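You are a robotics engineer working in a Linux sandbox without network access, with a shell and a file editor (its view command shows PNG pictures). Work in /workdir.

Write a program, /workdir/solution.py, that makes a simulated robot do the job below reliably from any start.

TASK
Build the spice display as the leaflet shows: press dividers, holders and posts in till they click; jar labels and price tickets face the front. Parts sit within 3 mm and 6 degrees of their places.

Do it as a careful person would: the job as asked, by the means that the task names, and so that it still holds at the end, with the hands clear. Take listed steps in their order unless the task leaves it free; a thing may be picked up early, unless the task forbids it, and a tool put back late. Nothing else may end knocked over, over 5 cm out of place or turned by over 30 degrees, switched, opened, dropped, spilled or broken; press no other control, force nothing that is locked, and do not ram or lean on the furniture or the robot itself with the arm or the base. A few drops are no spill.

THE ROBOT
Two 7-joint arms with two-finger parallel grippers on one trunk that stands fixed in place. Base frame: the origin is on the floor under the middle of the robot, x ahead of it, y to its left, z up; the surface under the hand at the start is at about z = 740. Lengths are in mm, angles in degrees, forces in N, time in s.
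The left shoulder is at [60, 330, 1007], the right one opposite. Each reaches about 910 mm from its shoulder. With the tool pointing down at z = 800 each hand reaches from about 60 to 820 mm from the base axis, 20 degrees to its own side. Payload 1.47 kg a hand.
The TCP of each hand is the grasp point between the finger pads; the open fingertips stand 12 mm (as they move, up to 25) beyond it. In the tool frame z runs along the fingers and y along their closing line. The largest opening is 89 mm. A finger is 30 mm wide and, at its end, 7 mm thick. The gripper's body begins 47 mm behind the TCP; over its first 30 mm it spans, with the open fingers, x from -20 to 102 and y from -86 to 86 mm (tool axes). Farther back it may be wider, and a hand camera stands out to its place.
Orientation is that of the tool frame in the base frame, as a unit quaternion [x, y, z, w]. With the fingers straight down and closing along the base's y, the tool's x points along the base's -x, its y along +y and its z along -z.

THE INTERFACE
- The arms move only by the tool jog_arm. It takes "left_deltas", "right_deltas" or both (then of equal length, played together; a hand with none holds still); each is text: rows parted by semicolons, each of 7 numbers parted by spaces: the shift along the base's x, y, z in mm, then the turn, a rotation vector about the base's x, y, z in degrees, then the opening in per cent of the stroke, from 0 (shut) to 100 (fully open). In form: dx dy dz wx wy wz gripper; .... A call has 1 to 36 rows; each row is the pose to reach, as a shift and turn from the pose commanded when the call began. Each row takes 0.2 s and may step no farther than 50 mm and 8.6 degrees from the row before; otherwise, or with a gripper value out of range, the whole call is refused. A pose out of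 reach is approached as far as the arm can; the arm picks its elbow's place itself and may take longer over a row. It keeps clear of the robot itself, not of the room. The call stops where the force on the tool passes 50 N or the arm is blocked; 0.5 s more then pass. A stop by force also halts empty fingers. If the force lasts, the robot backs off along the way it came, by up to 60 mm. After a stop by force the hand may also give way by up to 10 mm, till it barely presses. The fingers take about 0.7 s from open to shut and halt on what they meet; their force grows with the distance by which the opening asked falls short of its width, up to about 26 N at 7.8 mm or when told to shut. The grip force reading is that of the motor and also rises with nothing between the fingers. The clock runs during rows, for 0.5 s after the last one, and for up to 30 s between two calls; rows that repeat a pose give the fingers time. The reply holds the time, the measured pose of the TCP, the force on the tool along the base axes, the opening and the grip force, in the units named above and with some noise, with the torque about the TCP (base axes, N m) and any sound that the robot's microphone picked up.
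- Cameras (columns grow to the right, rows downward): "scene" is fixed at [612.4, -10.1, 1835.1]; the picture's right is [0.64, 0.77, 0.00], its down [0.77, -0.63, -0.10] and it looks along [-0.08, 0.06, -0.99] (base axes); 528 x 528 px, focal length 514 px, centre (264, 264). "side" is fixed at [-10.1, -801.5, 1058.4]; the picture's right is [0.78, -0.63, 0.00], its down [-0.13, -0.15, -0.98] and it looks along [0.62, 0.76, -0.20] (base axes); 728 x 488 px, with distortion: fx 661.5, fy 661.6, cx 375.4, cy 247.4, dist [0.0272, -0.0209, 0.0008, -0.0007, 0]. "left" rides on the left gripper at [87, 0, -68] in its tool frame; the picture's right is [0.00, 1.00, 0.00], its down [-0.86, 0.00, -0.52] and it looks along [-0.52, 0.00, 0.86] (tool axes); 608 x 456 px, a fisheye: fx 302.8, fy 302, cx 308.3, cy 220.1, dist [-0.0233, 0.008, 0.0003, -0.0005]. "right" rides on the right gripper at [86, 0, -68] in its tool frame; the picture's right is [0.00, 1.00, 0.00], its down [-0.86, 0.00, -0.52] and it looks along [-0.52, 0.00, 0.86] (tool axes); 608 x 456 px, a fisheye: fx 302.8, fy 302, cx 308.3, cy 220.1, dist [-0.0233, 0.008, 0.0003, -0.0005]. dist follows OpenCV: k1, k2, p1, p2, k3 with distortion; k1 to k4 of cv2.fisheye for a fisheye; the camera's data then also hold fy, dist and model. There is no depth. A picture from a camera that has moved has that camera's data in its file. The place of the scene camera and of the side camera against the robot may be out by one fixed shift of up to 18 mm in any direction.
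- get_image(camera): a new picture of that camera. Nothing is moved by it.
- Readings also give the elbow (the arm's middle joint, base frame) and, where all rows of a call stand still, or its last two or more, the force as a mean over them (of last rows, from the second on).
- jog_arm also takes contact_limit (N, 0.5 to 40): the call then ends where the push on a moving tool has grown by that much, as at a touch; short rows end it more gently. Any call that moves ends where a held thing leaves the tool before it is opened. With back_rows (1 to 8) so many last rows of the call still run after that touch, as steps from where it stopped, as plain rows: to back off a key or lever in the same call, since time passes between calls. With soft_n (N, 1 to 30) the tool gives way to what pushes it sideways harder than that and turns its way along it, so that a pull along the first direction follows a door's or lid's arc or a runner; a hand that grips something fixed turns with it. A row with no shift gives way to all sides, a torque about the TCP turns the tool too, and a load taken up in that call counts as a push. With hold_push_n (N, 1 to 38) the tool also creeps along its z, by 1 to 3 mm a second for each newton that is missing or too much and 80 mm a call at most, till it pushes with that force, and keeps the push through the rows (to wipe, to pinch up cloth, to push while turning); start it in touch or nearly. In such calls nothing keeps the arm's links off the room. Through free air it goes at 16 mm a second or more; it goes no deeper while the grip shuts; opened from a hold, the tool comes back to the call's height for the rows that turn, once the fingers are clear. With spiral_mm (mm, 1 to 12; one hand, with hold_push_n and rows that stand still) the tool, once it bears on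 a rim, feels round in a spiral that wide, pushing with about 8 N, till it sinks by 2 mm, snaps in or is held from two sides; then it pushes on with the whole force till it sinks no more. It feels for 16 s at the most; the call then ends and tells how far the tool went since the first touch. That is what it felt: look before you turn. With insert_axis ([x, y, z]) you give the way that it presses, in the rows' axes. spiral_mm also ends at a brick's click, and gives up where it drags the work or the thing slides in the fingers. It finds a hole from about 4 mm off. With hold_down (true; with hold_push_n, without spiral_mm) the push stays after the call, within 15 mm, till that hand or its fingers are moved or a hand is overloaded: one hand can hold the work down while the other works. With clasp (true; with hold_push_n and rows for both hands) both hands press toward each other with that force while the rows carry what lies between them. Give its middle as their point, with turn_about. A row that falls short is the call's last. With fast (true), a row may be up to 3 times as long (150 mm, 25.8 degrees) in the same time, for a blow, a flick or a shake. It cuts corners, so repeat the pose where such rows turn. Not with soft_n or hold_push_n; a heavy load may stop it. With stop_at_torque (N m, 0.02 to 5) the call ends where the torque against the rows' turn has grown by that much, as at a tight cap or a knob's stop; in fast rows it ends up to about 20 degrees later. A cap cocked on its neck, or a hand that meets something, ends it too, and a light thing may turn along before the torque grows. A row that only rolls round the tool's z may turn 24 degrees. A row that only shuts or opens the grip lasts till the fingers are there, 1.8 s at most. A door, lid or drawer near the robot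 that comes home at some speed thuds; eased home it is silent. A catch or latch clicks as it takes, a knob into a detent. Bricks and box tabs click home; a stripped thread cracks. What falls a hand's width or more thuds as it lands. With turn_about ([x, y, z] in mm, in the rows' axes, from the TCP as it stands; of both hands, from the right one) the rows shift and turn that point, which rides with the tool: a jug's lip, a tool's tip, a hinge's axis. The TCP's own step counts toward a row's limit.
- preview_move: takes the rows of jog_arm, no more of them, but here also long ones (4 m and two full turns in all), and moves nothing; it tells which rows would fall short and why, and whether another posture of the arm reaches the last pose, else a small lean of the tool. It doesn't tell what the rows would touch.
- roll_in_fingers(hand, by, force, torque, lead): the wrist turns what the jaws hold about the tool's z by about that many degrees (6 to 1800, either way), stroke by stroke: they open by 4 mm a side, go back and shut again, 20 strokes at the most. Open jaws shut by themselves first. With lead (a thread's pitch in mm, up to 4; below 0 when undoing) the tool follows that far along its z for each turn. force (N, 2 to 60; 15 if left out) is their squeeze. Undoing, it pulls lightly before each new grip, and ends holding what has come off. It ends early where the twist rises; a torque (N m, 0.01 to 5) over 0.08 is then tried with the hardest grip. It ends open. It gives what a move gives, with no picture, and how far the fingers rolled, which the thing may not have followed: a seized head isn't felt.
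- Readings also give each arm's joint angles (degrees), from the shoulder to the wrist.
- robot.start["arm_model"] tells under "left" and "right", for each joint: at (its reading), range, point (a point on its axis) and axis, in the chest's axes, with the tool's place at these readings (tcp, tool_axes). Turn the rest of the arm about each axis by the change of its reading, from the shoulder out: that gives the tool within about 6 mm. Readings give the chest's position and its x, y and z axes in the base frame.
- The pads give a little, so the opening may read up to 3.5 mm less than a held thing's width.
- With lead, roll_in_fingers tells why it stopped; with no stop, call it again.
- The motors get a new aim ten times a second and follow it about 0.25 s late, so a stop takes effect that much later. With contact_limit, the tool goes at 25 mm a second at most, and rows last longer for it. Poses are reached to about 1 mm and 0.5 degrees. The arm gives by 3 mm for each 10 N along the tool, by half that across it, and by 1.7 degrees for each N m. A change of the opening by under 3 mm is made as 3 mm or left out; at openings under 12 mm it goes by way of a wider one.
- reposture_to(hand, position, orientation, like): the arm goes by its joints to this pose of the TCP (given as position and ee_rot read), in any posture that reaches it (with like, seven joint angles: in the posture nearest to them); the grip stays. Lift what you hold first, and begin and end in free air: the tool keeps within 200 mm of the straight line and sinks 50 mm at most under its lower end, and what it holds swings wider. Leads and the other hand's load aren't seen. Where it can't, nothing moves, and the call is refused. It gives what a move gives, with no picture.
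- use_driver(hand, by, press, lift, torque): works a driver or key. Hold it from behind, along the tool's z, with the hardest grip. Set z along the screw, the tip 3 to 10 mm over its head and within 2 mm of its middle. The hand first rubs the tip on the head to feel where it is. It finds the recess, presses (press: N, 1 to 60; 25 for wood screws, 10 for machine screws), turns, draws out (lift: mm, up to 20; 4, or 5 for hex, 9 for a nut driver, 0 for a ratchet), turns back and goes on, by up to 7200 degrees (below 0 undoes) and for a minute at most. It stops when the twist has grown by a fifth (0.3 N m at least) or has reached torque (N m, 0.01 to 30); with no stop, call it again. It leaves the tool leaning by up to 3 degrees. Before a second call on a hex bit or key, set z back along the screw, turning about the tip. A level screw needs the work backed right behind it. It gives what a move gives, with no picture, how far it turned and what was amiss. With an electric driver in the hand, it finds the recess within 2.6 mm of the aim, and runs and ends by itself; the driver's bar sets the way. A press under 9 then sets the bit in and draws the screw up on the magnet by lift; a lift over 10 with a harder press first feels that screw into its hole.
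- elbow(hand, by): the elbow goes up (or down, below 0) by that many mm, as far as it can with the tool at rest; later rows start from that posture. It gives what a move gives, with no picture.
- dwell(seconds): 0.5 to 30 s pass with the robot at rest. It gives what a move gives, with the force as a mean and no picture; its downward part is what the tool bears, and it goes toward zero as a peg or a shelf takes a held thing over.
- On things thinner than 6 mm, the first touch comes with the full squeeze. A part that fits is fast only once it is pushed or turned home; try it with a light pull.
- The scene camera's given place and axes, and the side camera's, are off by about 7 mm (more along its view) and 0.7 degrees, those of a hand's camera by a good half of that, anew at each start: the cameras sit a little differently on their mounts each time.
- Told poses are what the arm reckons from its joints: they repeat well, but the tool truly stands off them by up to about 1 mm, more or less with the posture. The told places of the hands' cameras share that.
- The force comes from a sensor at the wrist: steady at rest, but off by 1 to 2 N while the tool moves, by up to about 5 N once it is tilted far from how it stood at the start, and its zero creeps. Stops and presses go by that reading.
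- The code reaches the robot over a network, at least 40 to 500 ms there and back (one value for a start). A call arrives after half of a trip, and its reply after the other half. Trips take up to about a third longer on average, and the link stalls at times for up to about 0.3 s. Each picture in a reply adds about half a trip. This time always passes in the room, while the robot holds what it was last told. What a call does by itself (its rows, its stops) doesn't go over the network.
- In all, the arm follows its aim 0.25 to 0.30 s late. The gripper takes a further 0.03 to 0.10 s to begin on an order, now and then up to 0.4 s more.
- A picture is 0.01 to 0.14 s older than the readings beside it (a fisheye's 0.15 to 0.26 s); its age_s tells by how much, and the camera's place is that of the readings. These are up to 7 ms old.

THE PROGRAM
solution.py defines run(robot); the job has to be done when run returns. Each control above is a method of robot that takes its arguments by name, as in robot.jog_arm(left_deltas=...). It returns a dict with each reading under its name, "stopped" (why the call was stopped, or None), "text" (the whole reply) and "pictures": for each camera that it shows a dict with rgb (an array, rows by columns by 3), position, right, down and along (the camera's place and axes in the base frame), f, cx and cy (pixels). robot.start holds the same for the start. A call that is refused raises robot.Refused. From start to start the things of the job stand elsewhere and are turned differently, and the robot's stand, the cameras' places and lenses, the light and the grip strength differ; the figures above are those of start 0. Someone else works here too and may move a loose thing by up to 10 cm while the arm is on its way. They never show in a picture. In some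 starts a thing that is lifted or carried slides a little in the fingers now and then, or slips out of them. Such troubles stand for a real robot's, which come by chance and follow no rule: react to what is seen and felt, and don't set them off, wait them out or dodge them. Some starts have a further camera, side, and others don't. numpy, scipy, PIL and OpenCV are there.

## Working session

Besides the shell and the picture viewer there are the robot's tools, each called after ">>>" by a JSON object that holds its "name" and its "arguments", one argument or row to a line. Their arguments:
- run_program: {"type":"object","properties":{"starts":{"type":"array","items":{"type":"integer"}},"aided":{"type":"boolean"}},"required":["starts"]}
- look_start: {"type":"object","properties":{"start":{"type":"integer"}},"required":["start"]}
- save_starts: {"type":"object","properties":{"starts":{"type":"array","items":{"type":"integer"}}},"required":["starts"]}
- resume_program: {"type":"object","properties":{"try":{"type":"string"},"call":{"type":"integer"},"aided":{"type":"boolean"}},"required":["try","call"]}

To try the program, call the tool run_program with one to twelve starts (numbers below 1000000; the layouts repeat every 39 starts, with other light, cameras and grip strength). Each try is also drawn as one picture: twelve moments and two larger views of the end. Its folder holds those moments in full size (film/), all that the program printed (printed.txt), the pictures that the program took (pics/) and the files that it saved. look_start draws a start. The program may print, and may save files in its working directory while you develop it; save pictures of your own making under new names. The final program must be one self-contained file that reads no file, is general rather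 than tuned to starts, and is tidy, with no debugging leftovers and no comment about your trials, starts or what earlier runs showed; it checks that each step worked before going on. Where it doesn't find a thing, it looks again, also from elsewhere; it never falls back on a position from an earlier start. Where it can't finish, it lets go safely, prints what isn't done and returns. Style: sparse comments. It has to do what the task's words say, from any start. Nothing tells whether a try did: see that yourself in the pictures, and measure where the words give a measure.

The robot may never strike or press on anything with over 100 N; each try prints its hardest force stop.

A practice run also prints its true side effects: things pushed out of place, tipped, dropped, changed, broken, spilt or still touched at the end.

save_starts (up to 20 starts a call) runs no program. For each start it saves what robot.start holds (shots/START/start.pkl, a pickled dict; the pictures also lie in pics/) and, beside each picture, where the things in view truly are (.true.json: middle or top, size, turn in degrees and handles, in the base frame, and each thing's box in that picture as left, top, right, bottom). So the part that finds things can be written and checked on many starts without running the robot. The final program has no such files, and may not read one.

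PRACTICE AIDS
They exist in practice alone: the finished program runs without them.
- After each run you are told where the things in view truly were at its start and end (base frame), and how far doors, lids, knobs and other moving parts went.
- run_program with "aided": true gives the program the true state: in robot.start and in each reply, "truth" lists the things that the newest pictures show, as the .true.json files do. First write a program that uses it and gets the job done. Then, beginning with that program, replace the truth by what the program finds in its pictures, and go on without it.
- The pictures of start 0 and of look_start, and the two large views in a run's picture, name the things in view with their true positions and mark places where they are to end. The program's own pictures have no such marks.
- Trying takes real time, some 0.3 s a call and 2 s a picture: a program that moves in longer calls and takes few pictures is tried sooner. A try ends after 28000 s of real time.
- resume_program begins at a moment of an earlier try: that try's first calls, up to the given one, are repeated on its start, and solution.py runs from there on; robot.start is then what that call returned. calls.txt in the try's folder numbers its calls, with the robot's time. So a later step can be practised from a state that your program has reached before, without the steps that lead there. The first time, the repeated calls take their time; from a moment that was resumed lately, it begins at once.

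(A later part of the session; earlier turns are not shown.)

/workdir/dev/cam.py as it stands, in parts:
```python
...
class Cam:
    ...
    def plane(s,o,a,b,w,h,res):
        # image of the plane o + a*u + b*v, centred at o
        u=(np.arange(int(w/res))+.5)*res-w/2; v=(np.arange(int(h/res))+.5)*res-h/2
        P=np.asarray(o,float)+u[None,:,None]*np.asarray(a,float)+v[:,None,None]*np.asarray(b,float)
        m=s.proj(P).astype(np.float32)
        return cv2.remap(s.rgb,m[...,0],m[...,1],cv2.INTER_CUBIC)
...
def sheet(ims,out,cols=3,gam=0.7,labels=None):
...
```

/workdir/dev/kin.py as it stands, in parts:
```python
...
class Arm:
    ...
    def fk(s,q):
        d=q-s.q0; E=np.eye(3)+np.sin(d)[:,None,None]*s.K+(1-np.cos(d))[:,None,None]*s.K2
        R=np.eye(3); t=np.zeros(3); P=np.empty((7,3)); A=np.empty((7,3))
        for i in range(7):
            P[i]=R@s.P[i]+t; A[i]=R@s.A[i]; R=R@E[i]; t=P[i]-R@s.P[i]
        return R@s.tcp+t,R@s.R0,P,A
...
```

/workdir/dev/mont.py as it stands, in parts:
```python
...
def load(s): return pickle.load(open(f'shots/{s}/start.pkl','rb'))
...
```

View /workdir/view/a.png

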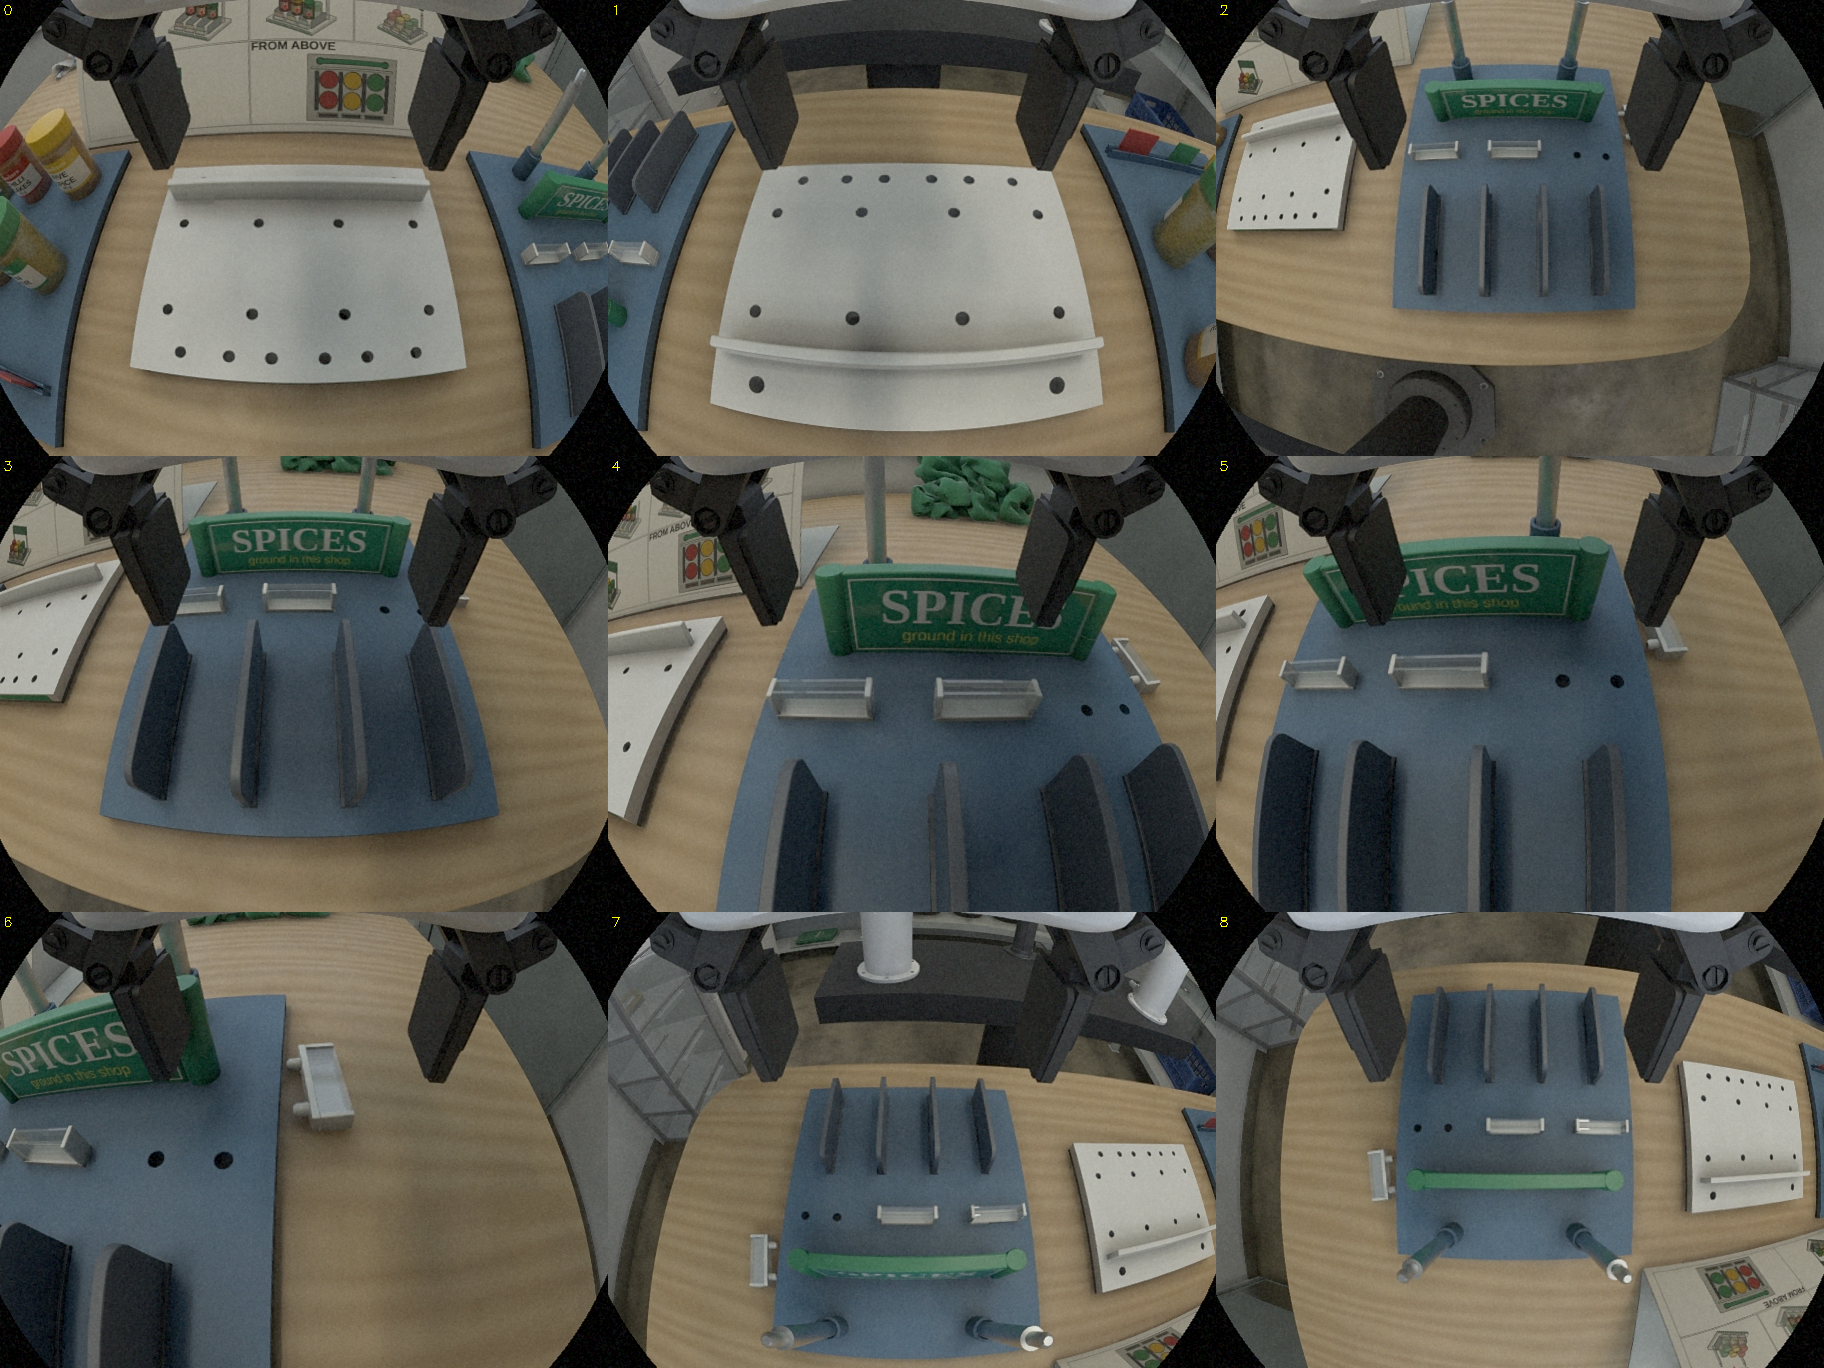

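View /workdir/view/b.png

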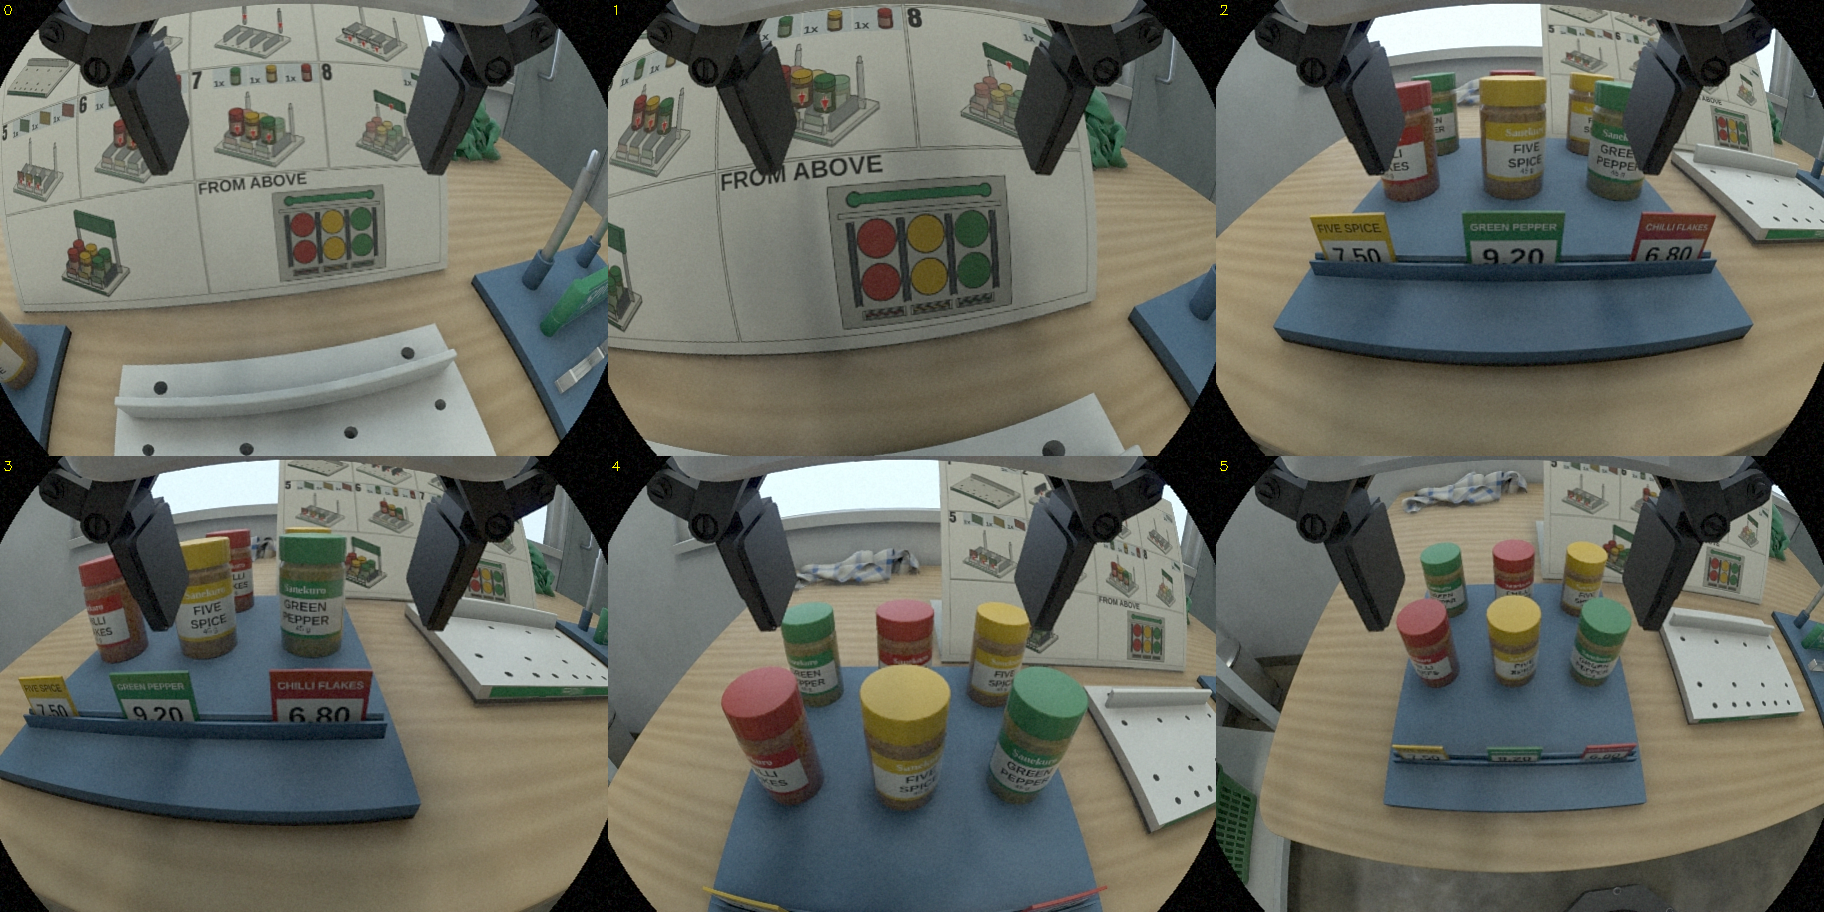

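View /workdir/view/c.png

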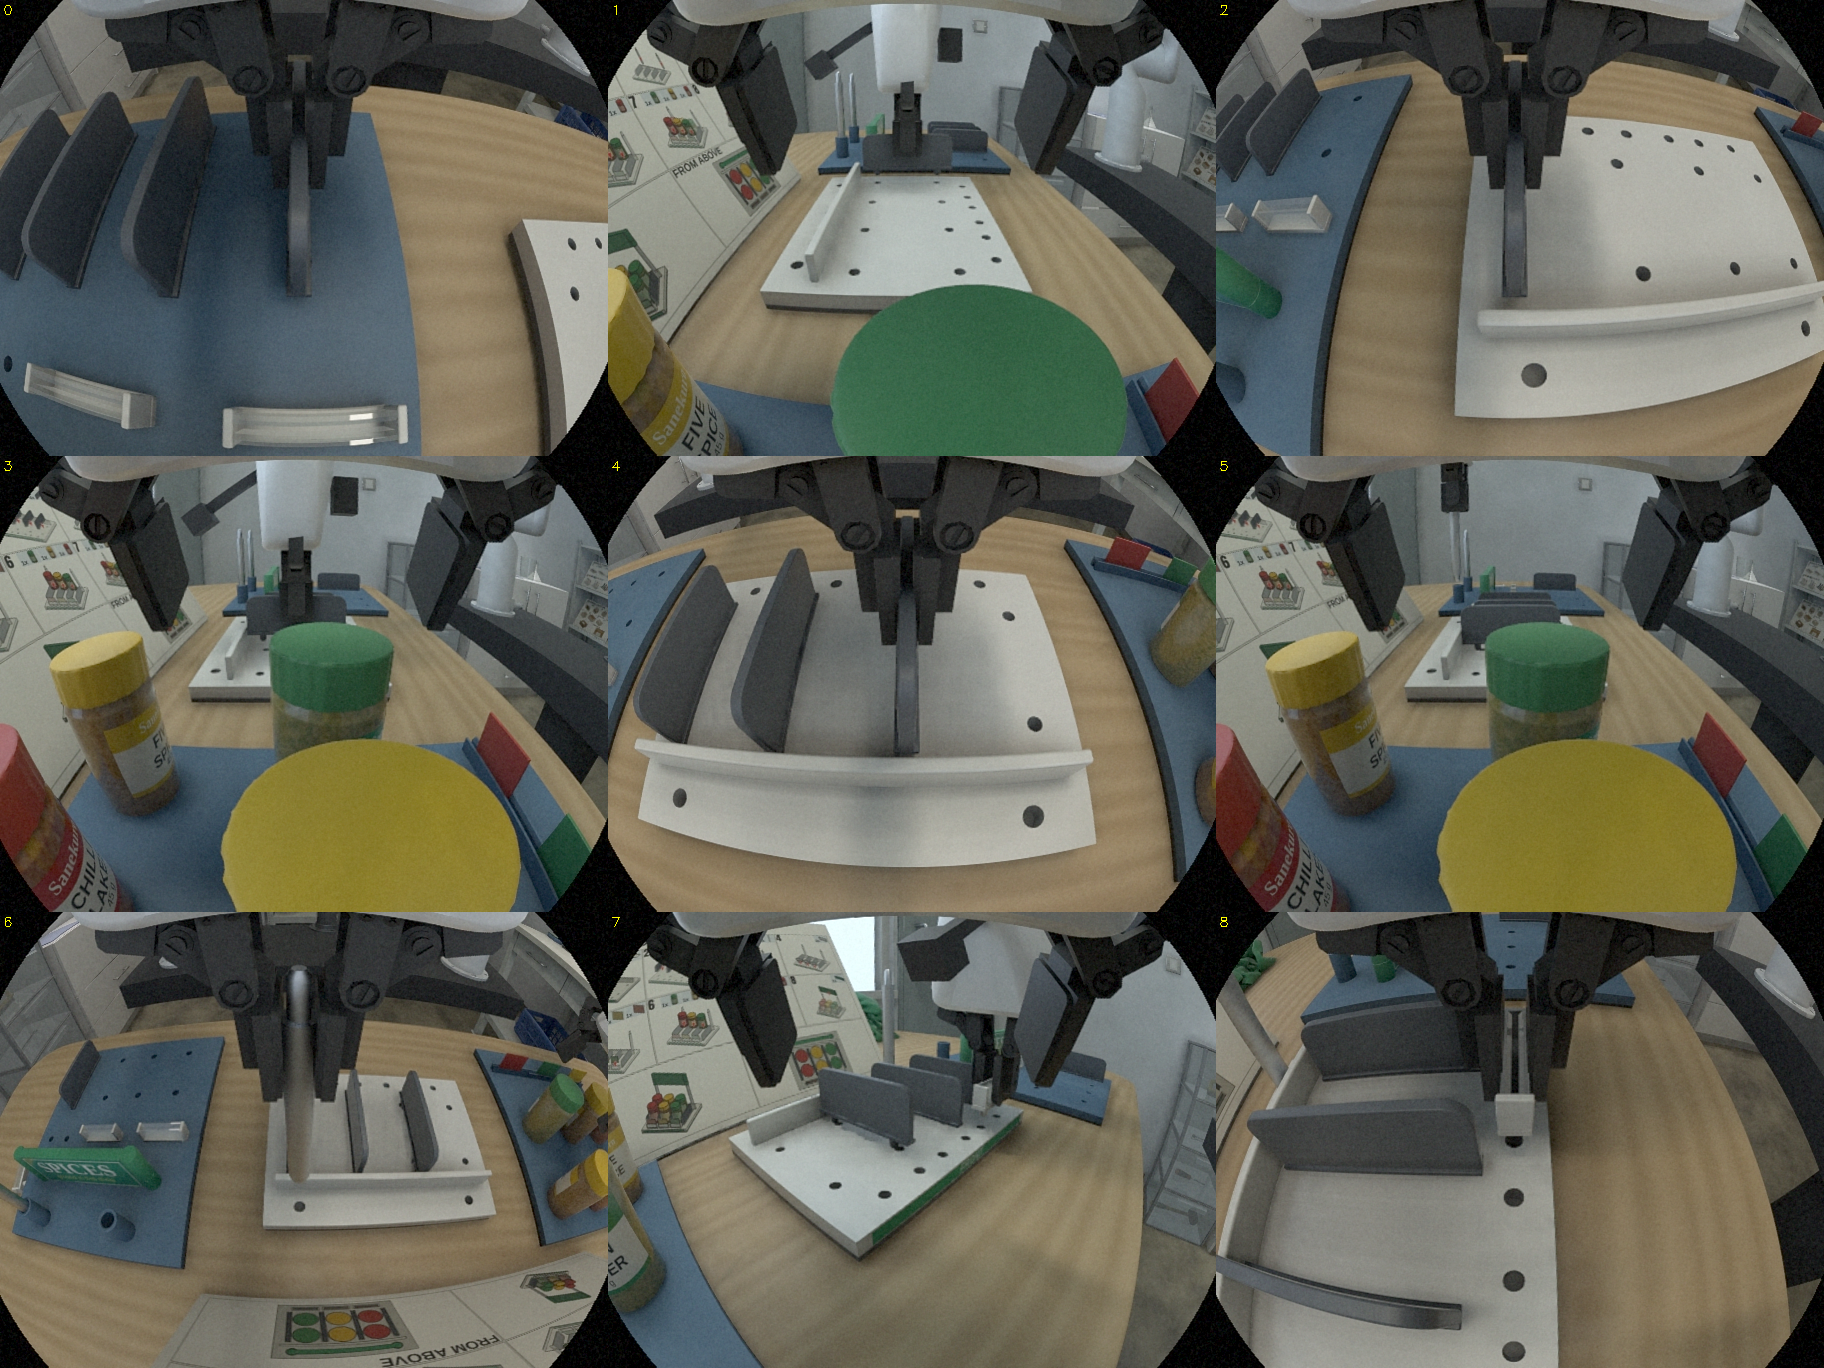

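```bash
cd /workdir && cat > dev/top.py <<'E'
import sys; sys.path.insert(0,'dev')
from cam import *
ims=[]
for s in range(39):
    d=pickle.load(open(f'shots/{s}/start.pkl','rb')); c=Cam(d['pictures']['scene'])
    im=c.plane([700,0,750],[0,-1,0],[-1,0,0],1250,900,4.2).copy()
    g=np.percentile(im,95); ims.append(np.clip(im*(200/g),0,255).astype(np.uint8))
sheet(ims,'a',6,0.8)
E
python3 dev/top.py
```

```text
(no output)
```

View /workdir/view/a.png

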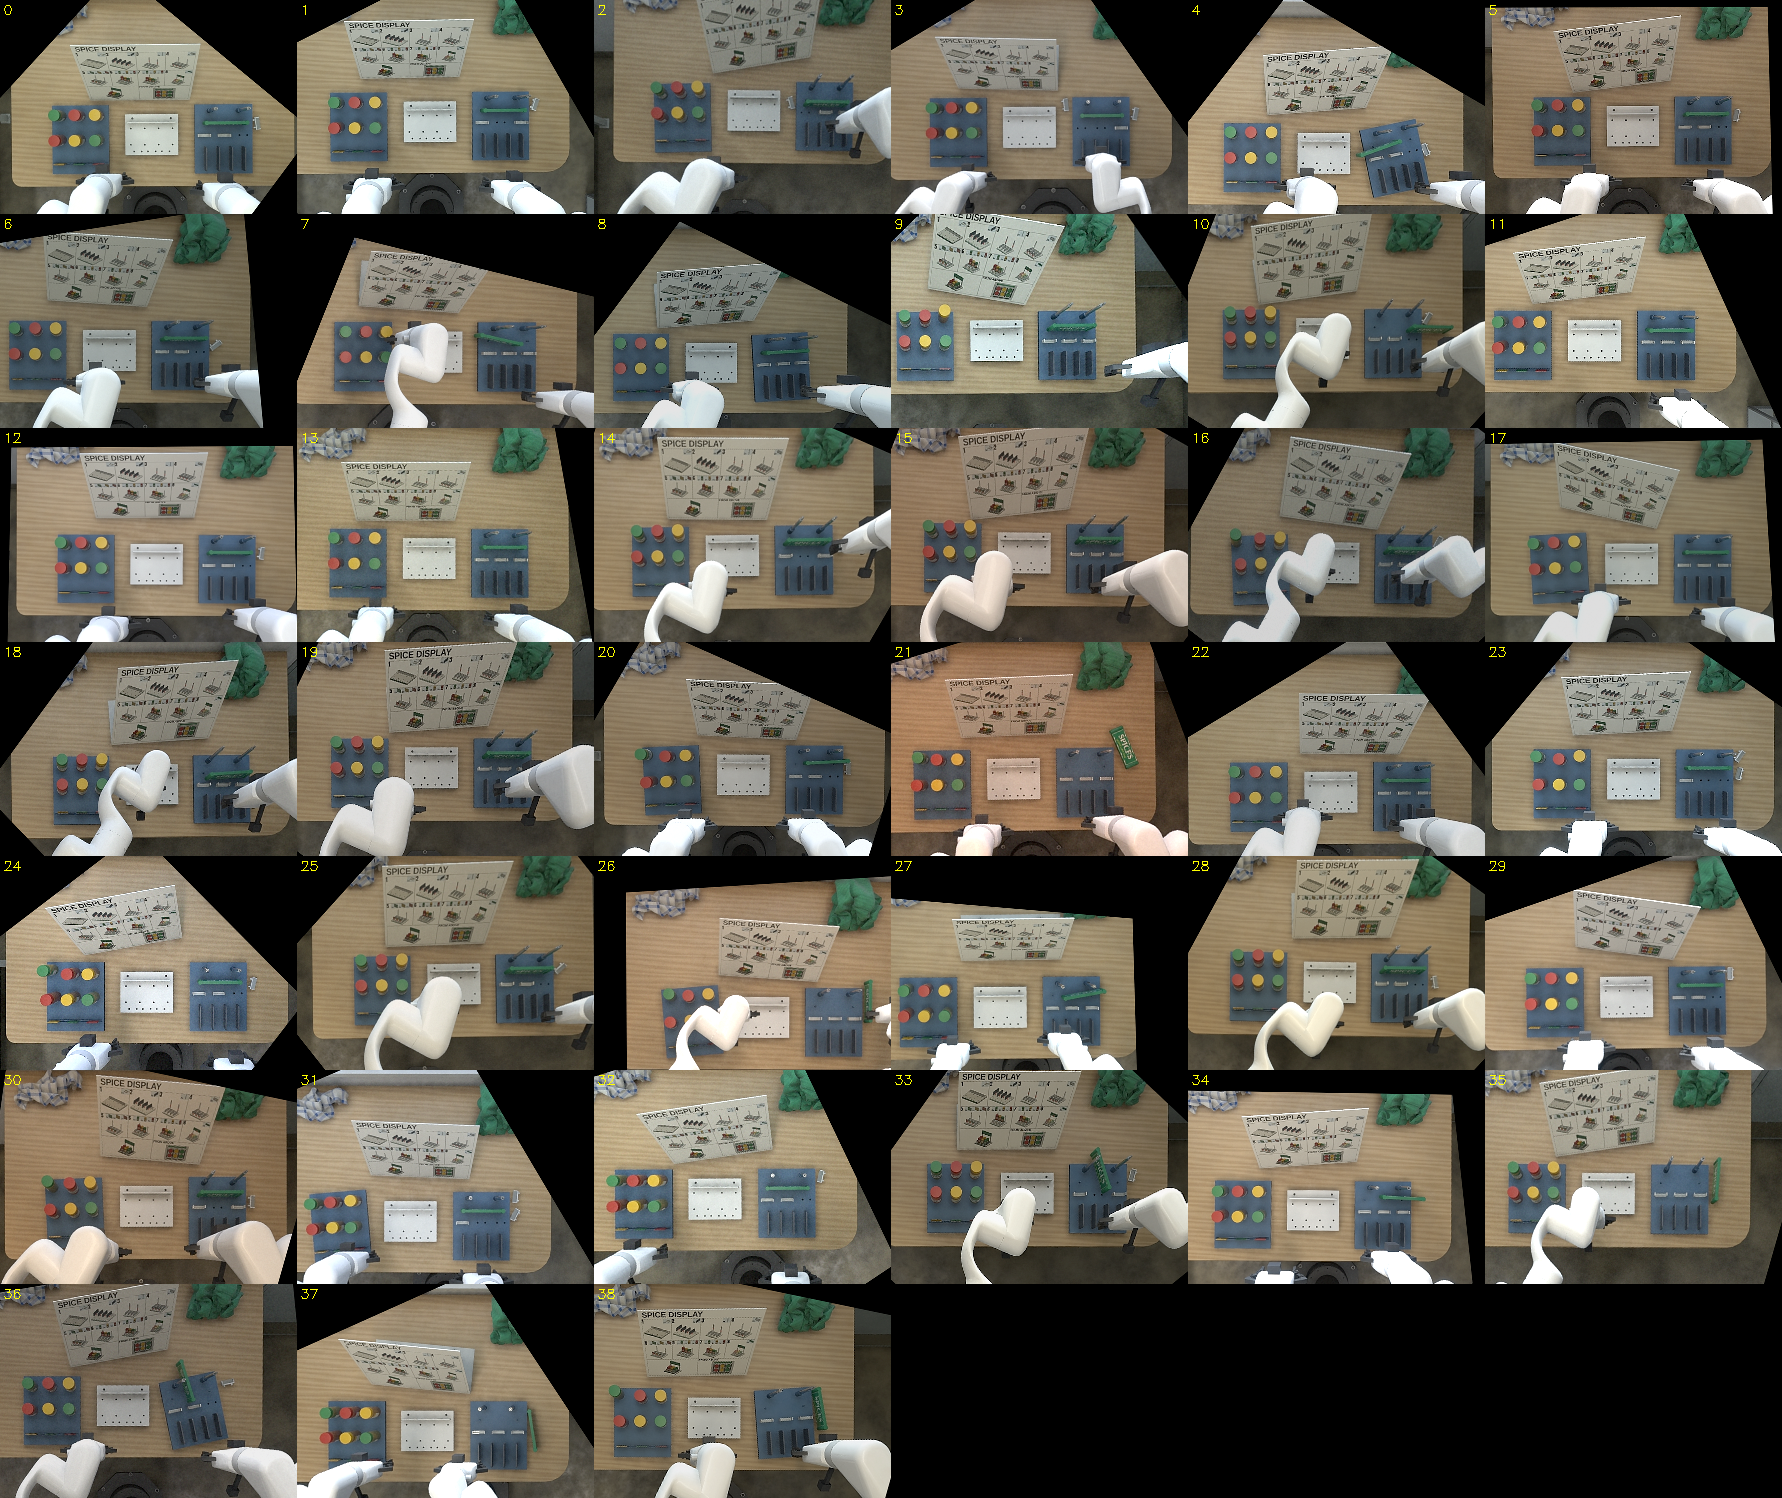

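```bash
cd /workdir && python3 -c "
import sys,json; sys.path.insert(0,'dev')
from cam import *
from kin import Arm
d=pickle.load(open('shots/0/start.pkl','rb'))
print([k for k in d])
print({k:v for k,v in d['pictures']['left'].items() if k!='rgb'})
for h in ('left','right'):
    m=d['arm_model'][h]; print(h,m['range']); a=Arm(d,h); x,R,P,A=a.fk(np.zeros(7)); print(np.round(np.c_[P,A],2),x.round(1),R.round(2))
for s in range(0,39,2):
    d=pickle.load(open(f'shots/{s}/start.pkl','rb')); o=[]
    for h in ('left','right'):
        p=d['pictures'][h]; c=Cam(p); R=Rot.from_quat(d[h+'_ee_rot']).as_matrix()
        g=cv2.GaussianBlur(p['rgb'].max(2),(0,0),2); yy,xx=np.nonzero(g>22); r=np.hypot(xx-p['cx'],yy-p['cy']).max()
        o.append((np.round(R.T@(c.p-d[h+'_position']),1).tolist(),np.round(R.T@c.R[:,2],2).tolist(),round(p['f']),round(r/p['f'],2),p['rgb'].shape[:2]))
    zs={round(t['centre'][2]) for t in json.load(open(f'shots/{s}/pics/000_scene.true.json'))['things'] if 'jar' in t['name']}
    print(s,*o,zs,np.round(d['chest position']).tolist(),np.round(d['left_position']).tolist())
"
```

```text
['stopped', 'text', 't', 'left_position', 'left_ee_rot', 'left_contact_force', 'left_ft_torque', 'left_finger_gap', 'left_finger_force', 'left_joint angles', 'left_elbow', 'right_position', 'right_ee_rot', 'right_contact_force', 'right_ft_torque', 'right_finger_gap', 'right_finger_force', 'right_joint angles', 'right_elbow', 'chest position', 'chest axes', 'pictures', 'arm_model']
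{'position': array([ 353.2,  144.3, 1081.8]), 'right': array([ 7.e-04,  1.e+00, -2.e-04]), 'down': array([ 8.555e-01, -5.000e-04,  5.177e-01]), 'along': array([ 5.177e-01, -5.000e-04, -8.555e-01]), 'f': 302.8, 'cx': 308.3, 'cy': 220.1, 'fy': 302.0, 'dist': array([-0.0233,  0.008 ,  0.0003, -0.0005]), 'model': 'fisheye', 'age_s': 0.202}
left [[-175.0, 175.0], [-116.0, 118.0], [-175.0, 175.0], [-3.0, 181.0], [-175.0, 175.0], [-95.0, 178.0], [-175.0, 175.0]]
[[ 5.98700e+01  3.30020e+02  1.00710e+03  0.00000e+00  0.00000e+00
  -1.00000e+00]
 [ 5.98700e+01  3.30020e+02  1.00710e+03 -0.00000e+00  1.00000e+00
   0.00000e+00]
 [ 5.98800e+01  3.30050e+02  1.30007e+03  0.00000e+00 -0.00000e+00
  -1.00000e+00]
 [ 1.12390e+02  3.30040e+02  1.30008e+03 -0.00000e+00  1.00000e+00
   0.00000e+00]
 [ 3.48500e+01  3.29980e+02  1.64255e+03 -0.00000e+00  0.00000e+00
  -1.00000e+00]
 [ 3.48500e+01  3.29980e+02  1.64255e+03 -0.00000e+00  1.00000e+00
   0.00000e+00]
 [-4.11100e+01  3.29960e+02  1.73956e+03  0.00000e+00  0.00000e+00
  -1.00000e+00]] [ -41.1  330.  1889.4] [[-1.  0. -0.]
 [-0. -1. -0.]
 [-0. -0.  1.]]
right [[-175.0, 175.0], [-116.0, 118.0], [-175.0, 175.0], [-3.0, 181.0], [-175.0, 175.0], [-95.0, 178.0], [-175.0, 175.0]]
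[[ 6.01300e+01 -3.29980e+02  1.00710e+03  0.00000e+00  0.00000e+00
   1.00000e+00]
 [ 6.01300e+01 -3.29980e+02  1.00710e+03 -0.00000e+00  1.00000e+00
   0.00000e+00]
 [ 6.01100e+01 -3.29960e+02  1.30010e+03  0.00000e+00  0.00000e+00
   1.00000e+00]
 [ 1.12650e+02 -3.29930e+02  1.30004e+03 -0.00000e+00  1.00000e+00
   0.00000e+00]
 [ 3.51000e+01 -3.29960e+02  1.64251e+03  0.00000e+00 -0.00000e+00
   1.00000e+00]
 [ 3.51000e+01 -3.29960e+02  1.64251e+03 -0.00000e+00  1.00000e+00
   0.00000e+00]
 [-4.09200e+01 -3.30000e+02  1.73957e+03  0.00000e+00  0.00000e+00
   1.00000e+00]] [ -41.  -330.  1889.4] [[-1.  0.  0.]
 [-0. -1.  0.]
 [ 0.  0.  1.]]
0 ([86.7, 1.3, -68.3], [-0.52, -0.0, 0.86], 303, np.float64(1.11), (456, 608)) ([86.5, 2.7, -67.3], [-0.52, -0.0, 0.86], 303, np.float64(1.11), (456, 608)) {794} [-0.0, -0.0, 1007.0] [440.0, 143.0, 1014.0]
2 ([86.5, 0.8, -68.5], [-0.52, -0.0, 0.86], 303, np.float64(1.11), (456, 608)) ([86.1, 2.2, -67.5], [-0.52, -0.0, 0.86], 303, np.float64(1.11), (456, 608)) {794} [-0.0, 0.0, 1007.0] [384.0, 75.0, 1068.0]
4 ([85.4, -0.0, -68.4], [-0.52, 0.0, 0.86], 303, np.float64(1.11), (456, 608)) ([84.1, -0.1, -67.1], [-0.52, -0.0, 0.86], 303, np.float64(1.11), (456, 608)) {794} [0.0, 0.0, 1007.0] [422.0, 190.0, 1044.0]
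6 ([87.9, -0.5, -68.5], [-0.52, 0.0, 0.86], 303, np.float64(1.11), (456, 608)) ([89.2, -0.6, -67.5], [-0.52, -0.0, 0.86], 303, np.float64(1.11), (456, 608)) {794} [0.0, -0.0, 1007.0] [449.0, 254.0, 1058.0]
8 ([87.8, -0.2, -68.4], [-0.52, 0.0, 0.86], 303, np.float64(1.11), (456, 608)) ([88.8, -0.0, -67.3], [-0.52, -0.0, 0.86], 303, np.float64(1.11), (456, 608)) {794} [0.0, -0.0, 1007.0] [448.0, 259.0, 1010.0]
10 ([86.3, -0.7, -68.3], [-0.52, -0.0, 0.86], 303, np.float64(1.11), (456, 608)) ([86.7, -1.7, -67.6], [-0.52, -0.0, 0.86], 303, np.float64(1.11), (456, 608)) {794} [0.0, 0.0, 1007.0] [445.0, 129.0, 1056.0]
12 ([87.5, 0.3, -68.3], [-0.52, -0.0, 0.86], 303, np.float64(1.11), (456, 608)) ([87.7, 1.3, -67.6], [-0.52, 0.0, 0.86], 303, np.float64(1.11), (456, 608)) {794} [-0.0, -0.0, 1007.0] [378.0, 100.0, 1066.0]
14 ([85.7, -0.3, -68.5], [-0.52, 0.0, 0.86], 303, np.float64(1.11), (456, 608)) ([84.0, -1.2, -65.5], [-0.52, 0.0, 0.86], 303, np.float64(1.11), (456, 608)) {794} [-0.0, 0.0, 1007.0] [429.0, 173.0, 1000.0]
16 ([88.1, 0.4, -68.7], [-0.52, 0.0, 0.86], 303, np.float64(1.11), (456, 608)) ([89.0, 1.7, -67.6], [-0.52, -0.0, 0.86], 303, np.float64(1.11), (456, 608)) {794} [0.0, 0.0, 1007.0] [435.0, 159.0, 1006.0]
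18 ([87.3, -1.0, -68.4], [-0.52, -0.0, 0.86], 303, np.float64(1.11), (456, 608)) ([88.3, -1.7, -67.7], [-0.52, 0.0, 0.86], 303, np.float64(1.11), (456, 608)) {794} [0.0, -0.0, 1007.0] [454.0, 88.0, 1008.0]
20 ([87.2, 0.7, -68.3], [-0.52, -0.0, 0.86], 303, np.float64(1.11), (456, 608)) ([87.4, 1.6, -67.4], [-0.52, -0.0, 0.86], 303, np.float64(1.11), (456, 608)) {794} [-0.0, 0.0, 1007.0] [430.0, 172.0, 1032.0]
22 ([86.4, -0.8, -68.1], [-0.52, -0.0, 0.86], 303, np.float64(1.11), (456, 608)) ([86.0, -1.8, -67.5], [-0.52, 0.0, 0.86], 303, np.float64(1.11), (456, 608)) {794} [-0.0, -0.0, 1007.0] [445.0, 127.0, 1005.0]
24 ([86.3, 1.3, -68.2], [-0.52, -0.0, 0.86], 303, np.float64(1.11), (456, 608)) ([85.4, 2.2, -67.9], [-0.52, -0.0, 0.86], 303, np.float64(1.11), (456, 608)) {794} [-0.0, 0.0, 1007.0] [448.0, 121.0, 1027.0]
26 ([86.7, 1.2, -68.6], [-0.52, 0.0, 0.86], 303, np.float64(1.11), (456, 608)) ([85.7, 2.4, -66.4], [-0.52, 0.0, 0.86], 303, np.float64(1.11), (456, 608)) {794} [-0.0, 0.0, 1007.0] [462.0, 37.0, 993.0]
28 ([87.2, 0.5, -68.0], [-0.52, -0.0, 0.86], 303, np.float64(1.11), (456, 608)) ([88.4, 1.2, -67.2], [-0.52, 0.0, 0.86], 303, np.float64(1.11), (456, 608)) {794} [0.0, 0.0, 1007.0] [371.0, 125.0, 1084.0]
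30 ([85.9, 0.1, -68.1], [-0.52, 0.0, 0.86], 303, np.float64(1.11), (456, 608)) ([84.5, -0.2, -67.8], [-0.52, -0.0, 0.86], 303, np.float64(1.11), (456, 608)) {794} [0.0, 0.0, 1007.0] [355.0, 166.0, 1092.0]
32 ([87.2, -1.0, -68.3], [-0.52, 0.0, 0.86], 303, np.float64(1.11), (456, 608)) ([87.9, -1.2, -67.5], [-0.52, 0.0, 0.86], 303, np.float64(1.11), (456, 608)) {794} [-0.0, -0.0, 1007.0] [482.0, 270.0, 1000.0]
34 ([85.8, 0.8, -68.5], [-0.52, -0.0, 0.86], 303, np.float64(1.11), (456, 608)) ([84.8, 1.2, -67.2], [-0.52, 0.0, 0.86], 303, np.float64(1.11), (456, 608)) {794} [-0.0, 0.0, 1007.0] [407.0, 220.0, 1065.0]
36 ([86.9, 1.1, -68.3], [-0.52, 0.0, 0.86], 303, np.float64(1.11), (456, 608)) ([86.6, 2.9, -67.3], [-0.52, -0.0, 0.86], 303, np.float64(1.11), (456, 608)) {794} [0.0, -0.0, 1007.0] [449.0, 241.0, 999.0]
38 ([87.5, 0.6, -68.3], [-0.52, -0.0, 0.86], 303, np.float64(1.11), (456, 608)) ([88.6, 1.7, -67.4], [-0.52, -0.0, 0.86], 303, np.float64(1.11), (456, 608)) {794} [0.0, 0.0, 1007.0] [428.0, 177.0, 1027.0]
```

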